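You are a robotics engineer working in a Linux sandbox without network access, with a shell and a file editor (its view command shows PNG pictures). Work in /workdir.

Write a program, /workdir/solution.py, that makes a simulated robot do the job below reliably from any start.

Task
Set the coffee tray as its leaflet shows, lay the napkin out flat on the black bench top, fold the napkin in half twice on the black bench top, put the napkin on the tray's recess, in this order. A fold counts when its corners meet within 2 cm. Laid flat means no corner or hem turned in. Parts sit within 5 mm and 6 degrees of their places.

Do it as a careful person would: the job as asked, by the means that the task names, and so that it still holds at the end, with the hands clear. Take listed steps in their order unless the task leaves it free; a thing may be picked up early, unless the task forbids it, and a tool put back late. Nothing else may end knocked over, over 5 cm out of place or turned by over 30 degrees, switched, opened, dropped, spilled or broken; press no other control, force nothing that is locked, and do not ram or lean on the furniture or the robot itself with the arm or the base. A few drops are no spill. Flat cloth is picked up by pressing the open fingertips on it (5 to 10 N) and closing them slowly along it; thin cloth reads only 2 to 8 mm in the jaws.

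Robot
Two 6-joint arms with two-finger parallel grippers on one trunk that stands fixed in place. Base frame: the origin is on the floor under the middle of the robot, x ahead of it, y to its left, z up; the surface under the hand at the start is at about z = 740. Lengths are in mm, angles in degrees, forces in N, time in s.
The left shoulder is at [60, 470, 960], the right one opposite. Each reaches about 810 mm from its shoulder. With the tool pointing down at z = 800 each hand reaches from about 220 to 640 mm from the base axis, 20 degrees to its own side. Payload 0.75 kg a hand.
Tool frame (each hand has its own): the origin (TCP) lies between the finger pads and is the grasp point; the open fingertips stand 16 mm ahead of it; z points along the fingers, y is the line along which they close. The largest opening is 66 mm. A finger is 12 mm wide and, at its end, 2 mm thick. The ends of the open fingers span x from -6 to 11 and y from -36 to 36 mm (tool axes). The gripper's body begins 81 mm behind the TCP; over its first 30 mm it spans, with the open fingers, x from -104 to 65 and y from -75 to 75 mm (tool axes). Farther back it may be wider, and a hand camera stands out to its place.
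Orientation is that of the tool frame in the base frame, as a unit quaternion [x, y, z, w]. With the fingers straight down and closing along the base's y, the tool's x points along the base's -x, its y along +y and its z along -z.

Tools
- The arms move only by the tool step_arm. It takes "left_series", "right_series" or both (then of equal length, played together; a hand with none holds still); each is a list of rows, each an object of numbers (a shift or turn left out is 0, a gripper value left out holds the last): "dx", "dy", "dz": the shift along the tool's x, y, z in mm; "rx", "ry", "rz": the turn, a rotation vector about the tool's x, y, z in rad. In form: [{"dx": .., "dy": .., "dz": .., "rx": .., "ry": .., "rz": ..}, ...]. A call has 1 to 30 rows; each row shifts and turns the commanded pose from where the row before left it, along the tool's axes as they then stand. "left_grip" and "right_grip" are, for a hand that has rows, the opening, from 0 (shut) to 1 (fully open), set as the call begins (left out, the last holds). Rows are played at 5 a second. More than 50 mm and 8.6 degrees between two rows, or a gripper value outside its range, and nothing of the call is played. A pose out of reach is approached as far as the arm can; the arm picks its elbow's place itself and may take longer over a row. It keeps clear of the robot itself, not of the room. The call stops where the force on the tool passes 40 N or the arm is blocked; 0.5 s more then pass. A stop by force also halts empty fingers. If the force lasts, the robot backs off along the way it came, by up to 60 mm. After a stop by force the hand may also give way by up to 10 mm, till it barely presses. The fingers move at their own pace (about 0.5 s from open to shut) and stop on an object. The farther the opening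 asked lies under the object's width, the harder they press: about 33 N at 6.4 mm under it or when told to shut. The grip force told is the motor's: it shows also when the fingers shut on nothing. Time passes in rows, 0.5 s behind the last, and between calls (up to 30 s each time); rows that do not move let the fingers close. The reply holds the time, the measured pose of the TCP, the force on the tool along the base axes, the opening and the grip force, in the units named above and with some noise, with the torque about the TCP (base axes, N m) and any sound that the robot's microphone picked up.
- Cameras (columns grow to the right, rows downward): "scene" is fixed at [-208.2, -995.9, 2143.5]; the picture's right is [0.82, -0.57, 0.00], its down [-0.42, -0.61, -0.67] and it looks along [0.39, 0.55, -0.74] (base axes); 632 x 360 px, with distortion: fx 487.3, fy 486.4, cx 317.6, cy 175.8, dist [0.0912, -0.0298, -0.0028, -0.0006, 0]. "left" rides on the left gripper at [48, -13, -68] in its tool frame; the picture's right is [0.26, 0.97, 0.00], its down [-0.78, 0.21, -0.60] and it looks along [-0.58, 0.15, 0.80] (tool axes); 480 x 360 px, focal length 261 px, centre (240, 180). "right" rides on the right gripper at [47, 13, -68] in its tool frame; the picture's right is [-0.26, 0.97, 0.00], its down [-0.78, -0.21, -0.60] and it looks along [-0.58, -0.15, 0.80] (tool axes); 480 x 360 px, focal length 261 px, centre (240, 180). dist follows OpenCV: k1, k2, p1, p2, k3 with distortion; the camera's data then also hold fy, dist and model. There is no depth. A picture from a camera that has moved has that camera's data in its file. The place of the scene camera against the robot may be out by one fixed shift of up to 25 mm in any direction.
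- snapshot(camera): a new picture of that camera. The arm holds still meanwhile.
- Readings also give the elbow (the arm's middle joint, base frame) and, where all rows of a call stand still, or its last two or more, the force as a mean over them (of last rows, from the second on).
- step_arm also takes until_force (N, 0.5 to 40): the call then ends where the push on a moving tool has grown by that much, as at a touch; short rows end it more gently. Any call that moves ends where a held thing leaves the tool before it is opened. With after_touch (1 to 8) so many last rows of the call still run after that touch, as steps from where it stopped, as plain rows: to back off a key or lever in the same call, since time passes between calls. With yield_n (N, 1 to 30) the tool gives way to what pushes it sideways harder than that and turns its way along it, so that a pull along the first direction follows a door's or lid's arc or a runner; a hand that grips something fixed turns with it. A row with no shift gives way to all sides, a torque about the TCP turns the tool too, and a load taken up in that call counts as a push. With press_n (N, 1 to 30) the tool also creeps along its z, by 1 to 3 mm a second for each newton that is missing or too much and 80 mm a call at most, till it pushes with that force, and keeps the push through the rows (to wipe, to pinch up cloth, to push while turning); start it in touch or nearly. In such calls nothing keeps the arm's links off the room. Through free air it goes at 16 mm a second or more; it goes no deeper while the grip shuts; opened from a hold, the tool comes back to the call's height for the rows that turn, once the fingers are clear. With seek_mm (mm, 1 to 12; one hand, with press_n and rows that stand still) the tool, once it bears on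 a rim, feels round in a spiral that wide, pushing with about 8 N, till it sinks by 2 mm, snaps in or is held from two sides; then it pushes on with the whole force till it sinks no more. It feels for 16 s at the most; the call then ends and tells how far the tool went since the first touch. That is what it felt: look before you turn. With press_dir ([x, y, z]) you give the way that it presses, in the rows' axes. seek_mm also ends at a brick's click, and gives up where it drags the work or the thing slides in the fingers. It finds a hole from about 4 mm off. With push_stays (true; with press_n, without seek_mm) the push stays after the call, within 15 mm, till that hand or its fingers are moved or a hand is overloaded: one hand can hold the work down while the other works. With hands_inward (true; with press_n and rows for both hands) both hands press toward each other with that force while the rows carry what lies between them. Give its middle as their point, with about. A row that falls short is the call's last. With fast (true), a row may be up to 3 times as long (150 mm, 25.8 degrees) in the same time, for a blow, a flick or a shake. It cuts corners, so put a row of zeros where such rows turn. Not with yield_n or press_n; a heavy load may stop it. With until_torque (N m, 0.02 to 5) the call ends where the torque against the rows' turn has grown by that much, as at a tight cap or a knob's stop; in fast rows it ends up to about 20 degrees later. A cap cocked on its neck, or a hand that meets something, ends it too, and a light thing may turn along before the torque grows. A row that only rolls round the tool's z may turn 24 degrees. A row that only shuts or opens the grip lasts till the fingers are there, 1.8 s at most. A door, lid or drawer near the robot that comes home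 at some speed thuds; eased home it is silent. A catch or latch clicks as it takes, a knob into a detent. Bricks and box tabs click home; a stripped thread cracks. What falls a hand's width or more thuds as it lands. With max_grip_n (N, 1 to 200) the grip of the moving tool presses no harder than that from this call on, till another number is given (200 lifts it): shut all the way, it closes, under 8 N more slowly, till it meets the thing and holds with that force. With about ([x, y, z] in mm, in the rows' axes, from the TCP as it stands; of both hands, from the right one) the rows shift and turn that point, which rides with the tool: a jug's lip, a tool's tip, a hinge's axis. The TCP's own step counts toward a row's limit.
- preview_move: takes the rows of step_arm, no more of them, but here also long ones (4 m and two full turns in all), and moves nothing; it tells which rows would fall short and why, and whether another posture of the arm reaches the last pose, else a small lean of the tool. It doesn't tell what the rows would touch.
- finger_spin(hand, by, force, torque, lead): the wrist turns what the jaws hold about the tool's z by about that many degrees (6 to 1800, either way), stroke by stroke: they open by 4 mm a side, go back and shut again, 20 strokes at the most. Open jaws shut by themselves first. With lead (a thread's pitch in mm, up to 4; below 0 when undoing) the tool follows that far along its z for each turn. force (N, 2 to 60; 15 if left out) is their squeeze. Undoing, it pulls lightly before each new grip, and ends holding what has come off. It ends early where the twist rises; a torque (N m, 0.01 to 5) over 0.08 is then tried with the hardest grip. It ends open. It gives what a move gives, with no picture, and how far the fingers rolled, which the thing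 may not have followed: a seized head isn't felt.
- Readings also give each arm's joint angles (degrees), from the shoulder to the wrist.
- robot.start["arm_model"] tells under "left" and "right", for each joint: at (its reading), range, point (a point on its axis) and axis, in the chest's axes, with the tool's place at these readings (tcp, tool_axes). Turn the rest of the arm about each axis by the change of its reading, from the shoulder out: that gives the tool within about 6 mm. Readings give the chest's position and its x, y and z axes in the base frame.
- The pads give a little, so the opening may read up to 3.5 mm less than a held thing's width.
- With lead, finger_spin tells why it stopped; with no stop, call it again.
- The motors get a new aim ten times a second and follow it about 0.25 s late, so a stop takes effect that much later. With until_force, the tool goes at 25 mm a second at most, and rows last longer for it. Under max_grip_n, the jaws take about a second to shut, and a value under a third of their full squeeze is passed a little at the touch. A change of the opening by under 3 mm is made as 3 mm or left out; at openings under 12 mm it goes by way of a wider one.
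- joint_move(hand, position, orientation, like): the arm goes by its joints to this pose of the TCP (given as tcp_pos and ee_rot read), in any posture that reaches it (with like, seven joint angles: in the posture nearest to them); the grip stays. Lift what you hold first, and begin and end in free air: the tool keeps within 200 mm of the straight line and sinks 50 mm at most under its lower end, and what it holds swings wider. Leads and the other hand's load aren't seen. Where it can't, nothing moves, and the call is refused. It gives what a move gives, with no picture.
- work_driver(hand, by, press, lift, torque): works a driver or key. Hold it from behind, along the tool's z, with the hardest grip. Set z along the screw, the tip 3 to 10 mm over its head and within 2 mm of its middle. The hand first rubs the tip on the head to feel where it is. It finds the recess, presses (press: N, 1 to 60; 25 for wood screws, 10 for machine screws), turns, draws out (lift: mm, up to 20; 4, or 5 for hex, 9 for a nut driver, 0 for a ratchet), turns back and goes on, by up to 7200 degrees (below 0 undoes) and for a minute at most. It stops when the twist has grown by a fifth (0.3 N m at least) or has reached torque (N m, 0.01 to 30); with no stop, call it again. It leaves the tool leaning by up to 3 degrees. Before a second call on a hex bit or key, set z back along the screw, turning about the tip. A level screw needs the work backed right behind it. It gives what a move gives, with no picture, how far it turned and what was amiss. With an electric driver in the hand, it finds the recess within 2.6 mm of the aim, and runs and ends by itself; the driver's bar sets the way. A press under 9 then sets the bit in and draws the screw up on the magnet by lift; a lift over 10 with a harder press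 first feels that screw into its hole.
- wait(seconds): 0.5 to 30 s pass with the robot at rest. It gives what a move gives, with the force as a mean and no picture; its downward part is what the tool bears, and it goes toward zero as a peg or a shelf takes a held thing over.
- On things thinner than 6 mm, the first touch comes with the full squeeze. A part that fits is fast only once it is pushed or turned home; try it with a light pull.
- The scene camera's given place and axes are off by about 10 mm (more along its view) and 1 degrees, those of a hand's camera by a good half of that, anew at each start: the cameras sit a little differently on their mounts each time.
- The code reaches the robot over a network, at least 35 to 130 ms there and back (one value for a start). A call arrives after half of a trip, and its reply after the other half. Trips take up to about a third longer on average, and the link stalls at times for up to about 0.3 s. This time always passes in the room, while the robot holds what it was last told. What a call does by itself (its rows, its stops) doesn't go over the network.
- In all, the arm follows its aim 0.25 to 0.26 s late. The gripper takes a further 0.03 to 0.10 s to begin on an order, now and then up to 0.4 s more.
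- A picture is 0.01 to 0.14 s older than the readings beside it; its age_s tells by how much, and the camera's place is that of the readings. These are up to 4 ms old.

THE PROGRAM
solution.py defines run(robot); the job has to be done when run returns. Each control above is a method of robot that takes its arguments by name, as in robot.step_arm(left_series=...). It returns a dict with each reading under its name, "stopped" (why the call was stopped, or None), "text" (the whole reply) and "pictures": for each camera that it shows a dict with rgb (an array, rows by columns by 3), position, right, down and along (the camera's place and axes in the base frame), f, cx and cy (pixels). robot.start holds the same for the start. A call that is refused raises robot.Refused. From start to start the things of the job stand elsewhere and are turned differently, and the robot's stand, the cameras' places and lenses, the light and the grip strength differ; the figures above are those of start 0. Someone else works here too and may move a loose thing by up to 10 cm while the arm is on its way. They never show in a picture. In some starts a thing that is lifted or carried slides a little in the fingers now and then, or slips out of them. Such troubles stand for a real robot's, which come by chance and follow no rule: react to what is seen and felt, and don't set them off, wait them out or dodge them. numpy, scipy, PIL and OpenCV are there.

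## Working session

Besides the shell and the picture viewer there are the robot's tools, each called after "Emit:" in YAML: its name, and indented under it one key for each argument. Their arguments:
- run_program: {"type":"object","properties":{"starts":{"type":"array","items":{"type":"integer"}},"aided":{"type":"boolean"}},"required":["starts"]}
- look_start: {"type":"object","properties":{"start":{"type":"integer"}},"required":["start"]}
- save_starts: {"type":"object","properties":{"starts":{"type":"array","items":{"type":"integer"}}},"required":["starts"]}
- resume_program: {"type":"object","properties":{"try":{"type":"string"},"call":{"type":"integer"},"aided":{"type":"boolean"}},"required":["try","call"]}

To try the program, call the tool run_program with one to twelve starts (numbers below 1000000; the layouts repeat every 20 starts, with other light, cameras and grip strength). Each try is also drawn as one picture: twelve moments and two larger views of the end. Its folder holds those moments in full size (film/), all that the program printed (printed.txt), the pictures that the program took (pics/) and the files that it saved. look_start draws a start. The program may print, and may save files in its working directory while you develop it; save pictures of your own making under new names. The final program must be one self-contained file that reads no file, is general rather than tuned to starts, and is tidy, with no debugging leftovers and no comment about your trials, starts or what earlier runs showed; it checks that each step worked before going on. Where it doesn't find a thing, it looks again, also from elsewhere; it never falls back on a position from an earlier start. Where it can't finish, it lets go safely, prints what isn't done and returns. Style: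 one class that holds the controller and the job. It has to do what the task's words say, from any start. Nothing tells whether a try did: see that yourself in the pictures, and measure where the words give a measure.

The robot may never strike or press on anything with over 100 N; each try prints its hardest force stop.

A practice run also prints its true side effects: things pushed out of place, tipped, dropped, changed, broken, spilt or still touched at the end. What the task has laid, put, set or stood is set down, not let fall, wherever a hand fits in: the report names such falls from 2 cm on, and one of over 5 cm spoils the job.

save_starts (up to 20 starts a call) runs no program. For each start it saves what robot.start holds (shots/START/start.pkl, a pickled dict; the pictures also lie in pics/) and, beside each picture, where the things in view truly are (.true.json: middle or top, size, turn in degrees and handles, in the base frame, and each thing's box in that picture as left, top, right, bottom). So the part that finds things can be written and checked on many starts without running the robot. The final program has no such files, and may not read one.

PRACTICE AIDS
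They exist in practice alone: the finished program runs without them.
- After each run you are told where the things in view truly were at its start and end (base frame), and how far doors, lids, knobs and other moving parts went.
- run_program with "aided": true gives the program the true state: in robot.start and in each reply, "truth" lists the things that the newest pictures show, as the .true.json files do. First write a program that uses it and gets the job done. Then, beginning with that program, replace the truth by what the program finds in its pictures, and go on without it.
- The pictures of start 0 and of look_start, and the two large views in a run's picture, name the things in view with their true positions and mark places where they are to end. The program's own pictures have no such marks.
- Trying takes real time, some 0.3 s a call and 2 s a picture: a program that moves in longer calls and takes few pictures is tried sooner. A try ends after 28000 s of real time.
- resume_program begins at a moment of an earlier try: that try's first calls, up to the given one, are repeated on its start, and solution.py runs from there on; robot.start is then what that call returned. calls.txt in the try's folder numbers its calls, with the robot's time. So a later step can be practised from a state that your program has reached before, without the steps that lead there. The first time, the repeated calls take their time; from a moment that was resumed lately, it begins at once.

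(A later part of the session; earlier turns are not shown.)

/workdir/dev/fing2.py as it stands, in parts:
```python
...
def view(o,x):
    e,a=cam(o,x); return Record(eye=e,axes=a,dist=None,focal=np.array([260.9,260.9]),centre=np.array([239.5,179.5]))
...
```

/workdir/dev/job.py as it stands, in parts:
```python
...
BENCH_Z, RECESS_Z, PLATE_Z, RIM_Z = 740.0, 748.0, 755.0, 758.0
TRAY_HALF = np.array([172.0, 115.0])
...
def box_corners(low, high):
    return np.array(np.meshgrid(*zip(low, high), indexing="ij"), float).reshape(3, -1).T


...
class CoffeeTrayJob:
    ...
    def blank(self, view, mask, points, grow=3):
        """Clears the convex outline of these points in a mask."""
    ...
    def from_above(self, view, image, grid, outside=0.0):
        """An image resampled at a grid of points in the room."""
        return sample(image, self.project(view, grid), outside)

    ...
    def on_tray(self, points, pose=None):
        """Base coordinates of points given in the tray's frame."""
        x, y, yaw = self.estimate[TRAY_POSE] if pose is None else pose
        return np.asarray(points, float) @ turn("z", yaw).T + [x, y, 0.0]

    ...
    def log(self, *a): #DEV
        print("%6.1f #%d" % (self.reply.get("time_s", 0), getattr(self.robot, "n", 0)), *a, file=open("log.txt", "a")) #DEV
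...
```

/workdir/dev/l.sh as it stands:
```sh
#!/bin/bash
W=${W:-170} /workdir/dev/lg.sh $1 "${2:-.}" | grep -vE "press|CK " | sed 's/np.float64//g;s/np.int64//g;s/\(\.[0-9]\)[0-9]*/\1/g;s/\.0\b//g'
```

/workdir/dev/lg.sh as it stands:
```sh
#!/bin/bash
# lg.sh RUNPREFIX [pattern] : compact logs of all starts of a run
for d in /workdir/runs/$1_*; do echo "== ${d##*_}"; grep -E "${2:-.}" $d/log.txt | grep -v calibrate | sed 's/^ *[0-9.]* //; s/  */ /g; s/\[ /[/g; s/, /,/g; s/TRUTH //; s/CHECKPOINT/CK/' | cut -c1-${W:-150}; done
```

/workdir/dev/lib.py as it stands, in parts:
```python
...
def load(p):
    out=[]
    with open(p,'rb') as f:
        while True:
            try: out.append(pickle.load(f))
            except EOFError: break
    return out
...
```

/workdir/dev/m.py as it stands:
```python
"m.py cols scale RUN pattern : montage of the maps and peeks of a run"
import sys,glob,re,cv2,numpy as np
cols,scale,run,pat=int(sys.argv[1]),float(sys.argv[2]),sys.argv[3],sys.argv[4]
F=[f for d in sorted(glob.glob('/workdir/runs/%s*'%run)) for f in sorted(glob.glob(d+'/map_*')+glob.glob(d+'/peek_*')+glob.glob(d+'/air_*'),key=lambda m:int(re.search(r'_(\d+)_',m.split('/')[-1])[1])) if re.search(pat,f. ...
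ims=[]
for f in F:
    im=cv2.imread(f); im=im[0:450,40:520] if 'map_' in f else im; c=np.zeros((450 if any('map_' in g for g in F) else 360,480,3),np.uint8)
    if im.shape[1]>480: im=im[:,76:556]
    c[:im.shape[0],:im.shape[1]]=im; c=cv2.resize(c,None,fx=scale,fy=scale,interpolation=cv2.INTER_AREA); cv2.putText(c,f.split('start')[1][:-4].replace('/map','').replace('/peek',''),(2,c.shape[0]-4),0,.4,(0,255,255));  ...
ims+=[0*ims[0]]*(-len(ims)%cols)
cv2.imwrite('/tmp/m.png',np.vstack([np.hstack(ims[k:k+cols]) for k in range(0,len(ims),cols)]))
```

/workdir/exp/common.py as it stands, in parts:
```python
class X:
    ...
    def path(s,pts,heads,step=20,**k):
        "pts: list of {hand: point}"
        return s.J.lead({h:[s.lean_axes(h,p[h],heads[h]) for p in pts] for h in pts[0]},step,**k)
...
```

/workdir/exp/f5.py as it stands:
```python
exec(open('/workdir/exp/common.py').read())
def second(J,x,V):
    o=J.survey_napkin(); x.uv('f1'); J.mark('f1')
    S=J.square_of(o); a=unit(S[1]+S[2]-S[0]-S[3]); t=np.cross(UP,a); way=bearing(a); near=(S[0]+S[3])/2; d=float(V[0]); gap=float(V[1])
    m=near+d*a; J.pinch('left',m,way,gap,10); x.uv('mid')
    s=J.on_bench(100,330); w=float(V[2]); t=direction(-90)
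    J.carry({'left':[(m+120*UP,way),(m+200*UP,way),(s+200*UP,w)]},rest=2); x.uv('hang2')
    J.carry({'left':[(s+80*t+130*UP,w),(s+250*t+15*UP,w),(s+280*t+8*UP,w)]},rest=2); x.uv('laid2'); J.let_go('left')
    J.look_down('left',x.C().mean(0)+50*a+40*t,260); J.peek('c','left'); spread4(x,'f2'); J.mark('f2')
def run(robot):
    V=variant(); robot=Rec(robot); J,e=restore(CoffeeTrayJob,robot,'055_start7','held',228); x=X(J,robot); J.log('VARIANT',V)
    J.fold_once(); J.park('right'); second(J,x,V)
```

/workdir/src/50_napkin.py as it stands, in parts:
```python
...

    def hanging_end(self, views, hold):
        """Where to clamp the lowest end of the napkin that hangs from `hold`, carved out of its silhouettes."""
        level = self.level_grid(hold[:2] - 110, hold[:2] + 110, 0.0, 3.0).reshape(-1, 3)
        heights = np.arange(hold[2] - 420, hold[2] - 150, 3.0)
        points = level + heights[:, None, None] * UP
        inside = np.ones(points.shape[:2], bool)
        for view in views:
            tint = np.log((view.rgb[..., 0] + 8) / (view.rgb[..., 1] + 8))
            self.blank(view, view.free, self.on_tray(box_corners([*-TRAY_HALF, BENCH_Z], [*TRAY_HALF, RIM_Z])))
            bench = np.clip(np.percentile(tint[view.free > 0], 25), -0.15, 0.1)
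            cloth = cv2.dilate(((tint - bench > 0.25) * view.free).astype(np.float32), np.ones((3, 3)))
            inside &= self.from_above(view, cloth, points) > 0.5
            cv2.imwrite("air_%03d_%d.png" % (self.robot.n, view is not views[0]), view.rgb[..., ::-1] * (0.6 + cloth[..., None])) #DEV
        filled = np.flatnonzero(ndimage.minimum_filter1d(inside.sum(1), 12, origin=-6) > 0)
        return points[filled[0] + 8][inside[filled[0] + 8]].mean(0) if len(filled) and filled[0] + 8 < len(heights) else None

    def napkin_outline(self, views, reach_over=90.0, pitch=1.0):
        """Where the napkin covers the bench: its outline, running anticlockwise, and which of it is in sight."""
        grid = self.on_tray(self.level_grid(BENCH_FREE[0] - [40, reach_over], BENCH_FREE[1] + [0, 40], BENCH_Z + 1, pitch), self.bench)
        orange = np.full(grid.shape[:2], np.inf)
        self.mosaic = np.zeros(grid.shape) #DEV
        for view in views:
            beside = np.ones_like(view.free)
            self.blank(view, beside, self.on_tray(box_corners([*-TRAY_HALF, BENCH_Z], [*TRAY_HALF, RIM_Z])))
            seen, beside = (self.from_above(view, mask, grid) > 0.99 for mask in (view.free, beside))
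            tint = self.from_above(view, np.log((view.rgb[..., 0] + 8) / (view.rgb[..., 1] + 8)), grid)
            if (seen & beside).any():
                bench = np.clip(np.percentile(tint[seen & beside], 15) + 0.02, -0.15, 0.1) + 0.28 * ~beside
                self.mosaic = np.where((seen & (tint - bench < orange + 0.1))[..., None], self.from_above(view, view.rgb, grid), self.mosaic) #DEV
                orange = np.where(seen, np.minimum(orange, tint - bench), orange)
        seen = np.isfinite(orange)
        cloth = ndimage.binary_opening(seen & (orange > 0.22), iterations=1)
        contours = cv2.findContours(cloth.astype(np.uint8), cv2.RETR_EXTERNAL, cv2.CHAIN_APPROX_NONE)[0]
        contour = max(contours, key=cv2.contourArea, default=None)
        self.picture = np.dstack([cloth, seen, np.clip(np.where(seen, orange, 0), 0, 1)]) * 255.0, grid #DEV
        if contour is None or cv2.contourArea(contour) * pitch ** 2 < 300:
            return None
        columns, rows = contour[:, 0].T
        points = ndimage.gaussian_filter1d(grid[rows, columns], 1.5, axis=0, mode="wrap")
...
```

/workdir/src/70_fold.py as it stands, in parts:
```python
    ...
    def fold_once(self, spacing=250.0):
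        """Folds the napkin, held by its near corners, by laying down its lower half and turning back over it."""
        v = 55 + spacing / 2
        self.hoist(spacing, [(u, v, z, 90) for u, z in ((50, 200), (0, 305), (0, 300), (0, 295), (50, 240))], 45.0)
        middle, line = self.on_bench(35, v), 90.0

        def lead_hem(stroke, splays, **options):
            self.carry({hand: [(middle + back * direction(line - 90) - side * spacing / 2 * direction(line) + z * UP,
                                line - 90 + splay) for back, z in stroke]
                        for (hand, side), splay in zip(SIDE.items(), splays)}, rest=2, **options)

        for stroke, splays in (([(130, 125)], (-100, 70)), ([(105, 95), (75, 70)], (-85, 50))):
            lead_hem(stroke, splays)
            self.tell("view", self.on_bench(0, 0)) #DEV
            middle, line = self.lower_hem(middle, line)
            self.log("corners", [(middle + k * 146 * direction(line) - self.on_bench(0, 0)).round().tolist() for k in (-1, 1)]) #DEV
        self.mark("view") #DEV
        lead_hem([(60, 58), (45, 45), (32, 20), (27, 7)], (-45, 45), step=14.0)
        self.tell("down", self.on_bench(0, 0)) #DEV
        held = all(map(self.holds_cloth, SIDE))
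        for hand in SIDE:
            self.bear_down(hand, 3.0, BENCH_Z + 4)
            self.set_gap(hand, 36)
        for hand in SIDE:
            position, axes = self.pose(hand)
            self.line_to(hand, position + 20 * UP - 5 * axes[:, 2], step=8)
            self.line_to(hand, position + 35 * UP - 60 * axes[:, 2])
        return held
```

View /tmp/m.png

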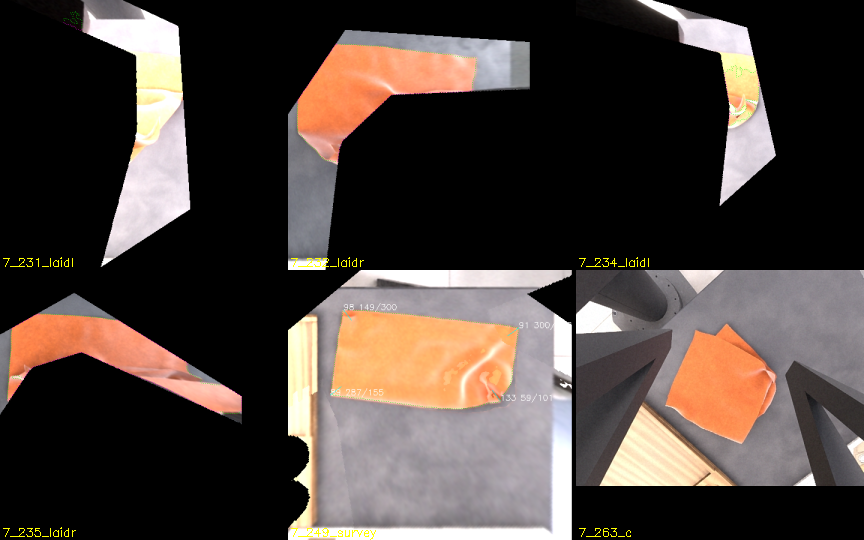

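```bash
cd /workdir; python3 - <<'EOF'
import sys; sys.path.insert(0,'dev')
from lib import load
import cv2,numpy as np,glob
# colour statistics of cloth / bench / tray in several pictures
for run,idx in(('067_start7',(0,1,2,4,5)),('054_start0',(14,15)),('054_start9',(14,15)),('053_start2',(14,15)),('050_start13',(14,15)),('050_start5',(14,15))):
    try: P=[r['pictures'] for n,k,r in load(f'runs/{run}/log.pkl') if n=='snapshot']
    except Exception as e: print(run,e); continue
    for i in idx:
        c,p=next(iter(P[i].items())); im=cv2.GaussianBlur(np.asarray(p['rgb'],np.float32),(0,0),.7)+8; rg=np.log(im[...,0]/im[...,1]); rb=np.log(im[...,0]/im[...,2])
        m=cv2.erode(((rb>0.45)&(im[...,0]>120)).astype(np.uint8),np.ones((7,7)))>0; b=(abs(rb)<.25)&(im[...,1]>45)&(im[...,1]<230)
        print(run,c,'cloth rg',np.percentile(rg[m],[2,50,98]).round(2),'rb',np.percentile(rb[m],[2,50,98]).round(2),'grey rg',np.percentile(rg[b],[2,50,98]).round(2),'rb',np.percentile(rb[b],[2,50,98]).round(2))
EOF
grep -n -A12 "def tray_free" src/*.py | cut -c1-170
```

```text
067_start7 left cloth rg [0.16 0.21 0.58] rb [0.47 0.55 0.98] grey rg [0.01 0.05 0.13] rb [-0.08  0.01  0.12]
067_start7 right cloth rg [0.42 0.57 0.64] rb [0.58 1.   1.15] grey rg [-0.09 -0.    0.14] rb [-0.21 -0.04  0.2 ]
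067_start7 left cloth rg [0.19 0.3  0.6 ] rb [0.49 0.69 1.03] grey rg [0.01 0.04 0.13] rb [-0.06  0.    0.12]
067_start7 left cloth rg [0.27 0.56 0.69] rb [0.54 1.06 1.21] grey rg [-0.04  0.04  0.12] rb [-0.15  0.01  0.16]
067_start7 left cloth rg [0.24 0.56 0.68] rb [0.49 1.   1.2 ] grey rg [-0.04  0.04  0.15] rb [-0.16  0.02  0.23]
054_start0 right cloth rg [0.16 0.4  0.58] rb [0.76 1.   1.55] grey rg [-0.1  -0.03  0.1 ] rb [-0.24 -0.12  0.2 ]
054_start0 right cloth rg [0.07 0.08 0.56] rb [0.47 0.63 0.89] grey rg [-0.08 -0.03  0.13] rb [-0.24 -0.13  0.24]
054_start9 right cloth rg [0.2  0.5  0.68] rb [0.46 1.01 1.42] grey rg [-0.07 -0.01  0.08] rb [-0.18 -0.05  0.14]
054_start9 right cloth rg [0.05 0.09 0.32] rb [0.49 0.61 1.46] grey rg [-0.09 -0.01  0.11] rb [-0.18 -0.05  0.23]
src/30_tray.py:66:    def tray_free(self, view):
src/30_tray.py-67-        """Mask of the picture without the fingers and the known parts."""
src/30_tray.py-68-        free = view.free.copy()
src/30_tray.py-69-        for part in self.parts.values():
src/30_tray.py-70-            self.blank(view, free, self.part_hull(part))
src/30_tray.py-71-        return free
src/30_tray.py-72-
src/30_tray.py-73-    @staticmethod
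src/30_tray.py-74-    def moved(pose, change):
src/30_tray.py-75-        """A camera's pose in the tray's frame after a turn about the tray's middle and a shift."""
src/30_tray.py-76-        rotation = spin(change[3:])
src/30_tray.py-77-        return rotation @ (pose[0] - PLATE_Z * UP) + PLATE_Z * UP + change[:3], rotation @ pose[1]
src/30_tray.py-78-Traceback (most recent call last):
  File "<stdin>", line 11, in <module>
    return _quantile_unchecked(
        a, q, axis, out, overwrite_input, method, keepdims, weights)
    return _ureduce(a,
                    func=_quantile_ureduce_func,
    ...<5 lines>...
                    overwrite_input=overwrite_input,
                    method=method)
    r = func(a, **kwargs)
    result = _quantile(arr,
                       quantiles=q,
    ...<2 lines>...
                       out=out,
                       weights=wgt)
    slices_having_nans = np.isnan(arr[-1, ...])
                                  ~~~^^^^^^^^^
IndexError: index -1 is out of bounds for axis 0 with size 0
```

```bash
cd /workdir; python3 - <<'EOF'
p='src/50_napkin.py'; s=open(p).read()
s=s.replace('''    def hanging_end(self''','''    def orange(self, view):
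        """How much more orange than the bench each pixel of a picture is; against the tray's oak it takes more."""
        red, green, blue = np.moveaxis(view.rgb + 8, -1, 0)
        beside = view.free.copy()
        self.blank(view, beside, self.on_tray(box_corners([*-TRAY_HALF, BENCH_Z], [*TRAY_HALF, RIM_Z])))
        tint = np.log(red / blue)
        grey = np.clip(np.percentile(np.append(tint[beside > 0], 0.0), 15) + 0.05, -0.2, 0.15)
        return np.where(beside > 0, 0.55 * (tint - grey), np.log(red / green) - 0.4 * grey - 0.3).astype(np.float32)

    def hanging_end(self''')
i=s.index("            tint = np.log((view.rgb[..., 0] + 8) / (view.rgb[..., 1] + 8))\n            self.blank"); j=s.index("            inside &=")
s=s[:i]+"            cloth = cv2.dilate(((self.orange(view) > 0.22) * view.free).astype(np.float32), np.ones((3, 3)))\n"+s[j:]
s=s.replace("view.rgb[..., ::-1] * (0.6 + cloth[..., None])) #DEV","(view.rgb[..., ::-1] * (0.5 + 0.5 * cloth[..., None])).astype(np.uint8)) #DEV")
i=s.index("            beside = np.ones_like(view.free)\n"); j=s.index("        seen = np.isfinite(orange)")
s=s[:i]+'''            seen, tint = self.from_above(view, view.free, grid) > 0.99, self.from_above(view, self.orange(view), grid)
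            self.mosaic = np.where((seen & (tint < orange + 0.1))[..., None], self.from_above(view, view.rgb, grid), self.mosaic) #DEV
            orange = np.where(seen, np.minimum(orange, tint), orange)
'''+s[j:]
open(p,'w').write(s)
p='src/70_fold.py'; s=open(p).read()
s=s.replace("(([(130, 125)], (-100, 70)), ([(105, 95), (75, 70)], (-85, 50)))","(([(130, 125)], (-50, 65)), ([(105, 95), (75, 70)], (-60, 50)))")
open(p,'w').write(s)
EOF
printf '30 56 0\n' > dev/queue.txt; python3 dev/build.py exp/f5.py
```

```text
(no output)
```

Emit:
resume_program:
  try: "055_start7"
  call: 228
  aided: true

```text
start 7: the program ran to its end; ended at 502 s after 35 calls; force stops 0; side effects: none; picture: runs/068_start7/film.png
truly, at the start (base frame, mm): small water glass middle [581.0, -346.0, 776.0], turned -99.0 degrees; brass candle dish middle [508.0, -340.0, 746.0], turned -91.0 degrees; mini pumpkin middle [552.0, -435.0, 763.0], turned -37.0 degrees; red sugar pot middle [428.0, -341.0, 759.0], turned -105.0 degrees; little cream jug middle [346.0, -338.0, 766.0], turned 2.0 degrees; little saucer middle [395.0, -426.0, 748.0], turned -90.0 degrees; green coffee cup middle [302.0, -416.0, 765.0], turned -82.0 degrees; wooden sugar lid middle [465.0, -420.0, 753.0], turned -90.0 degrees; night light candle middle [730.0, -271.0, 751.0], turned -150.0 degrees; napkin middle [502.0, 84.0, 755.0], its own corners [[531.0, 180.0, 741.0], [486.0, 103.0, 740.0], [418.0, 3.0, 741.0], [510.0, 64.0, 776.0]], 23% lying open; black bench top top [545.0, -67.0, 740.0], turned 90.0 degrees; tray's recess top [391.0, -172.0, 748.0], turned -90.0 degrees; stem tape middle [475.0, -535.0, 749.0], turned -90.0 degrees; raffia spool middle [395.0, -535.0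, 754.0], turned -90.0 degrees; votive middle [555.0, -530.0, 753.0], turned -90.0 degrees; oak coffee tray middle [460.0, -172.0, 749.0], turned -90.0 degrees
truly, at the end (base frame, mm): small water glass middle [581.0, -346.0, 776.0], turned -99.0 degrees; brass candle dish middle [508.0, -340.0, 746.0], turned -91.0 degrees; mini pumpkin middle [552.0, -435.0, 763.0], turned -37.0 degrees; red sugar pot middle [428.0, -341.0, 759.0], turned -105.0 degrees; little cream jug middle [346.0, -338.0, 766.0], turned 2.0 degrees; little saucer middle [395.0, -426.0, 748.0], turned -90.0 degrees; green coffee cup middle [302.0, -416.0, 765.0], turned -82.0 degrees; wooden sugar lid middle [465.0, -420.0, 753.0], turned -90.0 degrees; night light candle middle [730.0, -271.0, 751.0], turned -150.0 degrees; napkin middle [366.0, 104.0, 751.0], its own corners [[299.0, 71.0, 746.0], [327.0, 242.0, 741.0], [303.0, 103.0, 741.0], [331.0, 131.0, 753.0]], 31% lying open; tray's recess top [391.0, -172.0, 748.0], turned -90.0 degrees; pin frog middle [315.0, -535.0, 750.0], turned -90.0 degrees; raffia spool middle [395.0, -535.0, 754.0], turned -90.0 degrees; stem tape middle [475.0, -535.0, 749.0], turned -90.0 degrees; oak coffee tray middle [460.0, -172.0, 749.0], turned -90.0 degrees; brown box inner wall middle [430.0, -632.0, 741.0], turned to -0.0 degrees (shut 90.0, open 0.0)
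truly, parts that move: brown box inner wall turns from 90 (shut) to 0 (open) degrees: -0 at the start, -0 to -0 on the way, -0 at the end; brown box right front ear turns from 90 (shut) to 0 (open) degrees: -0 at the start, -0 to -0 on the way, -0 at the end; brown box wall top turns from 90 (shut) to 0 (open) degrees: -0 at the start, -0 to -0 on the way, -0 at the end
```

```bash
cd /workdir; dev/l.sh 068; grep CHECK runs/068*/log.txt; python3 dev/m.py 3 0.6 "068" "peek|laid|survey"
```

```text
== start7
#228 VARIANT ['30','56','0']
#230 view [[24,40,4],[56,331,2],[136,310,132],[148,39,146]] 0.4 886
#232 hem 6 0.1 [5.]
#232 corners [[22,40,0],[60,330,0]]
#233 view [[23,40,4],[56,331,3],[108,311,75],[74,43,90]] 0.4 830
#235 hem 0 -0 [1.]
#235 corners [[26,40,0],[57,331,0]]
#236 down [[23,41,7],[56,331,2],[55,313,13],[31,48,26]] 0.5 766
#249 survey 0.5 [[281,-16,747],[312,275,742],[314,265,747],[285,-16,754]] 0.5 754
#249 f1 [[26,39,7],[57,330,2],[59,320,7],[30,39,14]] 0.5 14 tips [[8,-387,262],[-11,26,271]] [35.5,65.8]
#256 firm left 8.2 [1.4 -0.4 1.2] [2.3,-2.7,12.9] -8 -8 0
#256 mid [[18,63,7],[44,307,3],[41,292,7],[20,65,13]] 0.4 25 tips [[7,-387,262],[75,181,1]] [35.5,8.2]
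#257 hang2 [[67,183,8],[32,315,3],[53,319,93],[78,299,67]] 0.1 219 tips [[7,-387,262],[100,329,198]] [35.5,7.9]
#258 laid2 [[44,125,6],[72,297,2],[49,157,1],[77,185,13]] 0.3 36 tips [[6,-387,262],[102,54,9]] [35.5,7.7]
#263 c [[299,71,746],[327,242,741],[303,103,741],[331,131,753]] 0.3 775
#263 f2 [[44,126,6],[72,297,1],[48,158,1],[76,186,13]] 0.3 35 tips [[6,-387,262],[64,171,168]] [35.5,65.8]
#263 f2 SPREAD 173
 449.9 #235 CHECKPOINT view call 235
 473.3 #249 CHECKPOINT f1 call 249
 501.6 #263 CHECKPOINT f2 call 263
```

View /tmp/m.png

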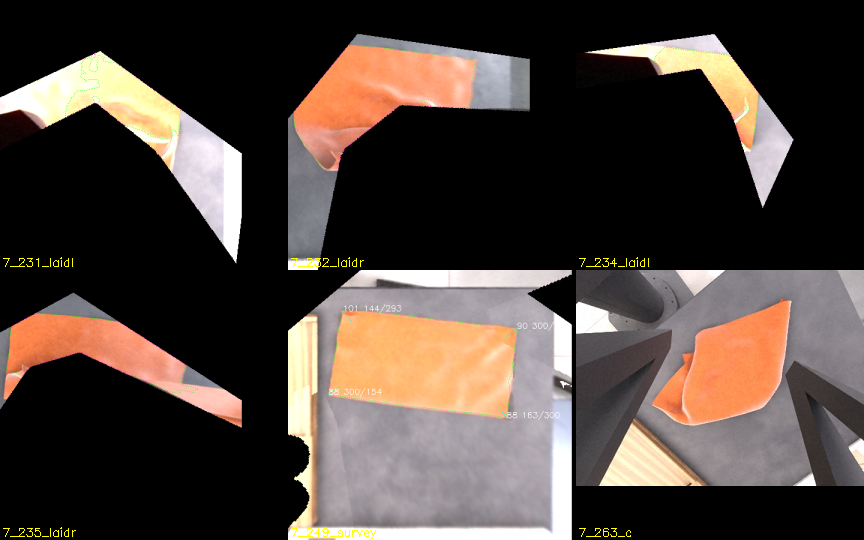

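```bash
cd /workdir; ls; wc -l src/*.py
```

```text
__pycache__
dev
exp
pics
runs
shots
solution.py
src
start0
    79 src/00_head.py
    90 src/05_helpers.py
   240 src/10_arm.py
   113 src/20_camera.py
   236 src/30_tray.py
    73 src/40_room.py
   189 src/42_parts_see.py
   291 src/45_parts_move.py
    91 src/50_napkin.py
   130 src/60_cloth.py
   191 src/65_spread.py
    68 src/70_fold.py
    40 src/80_dev.py
  1831 total
```

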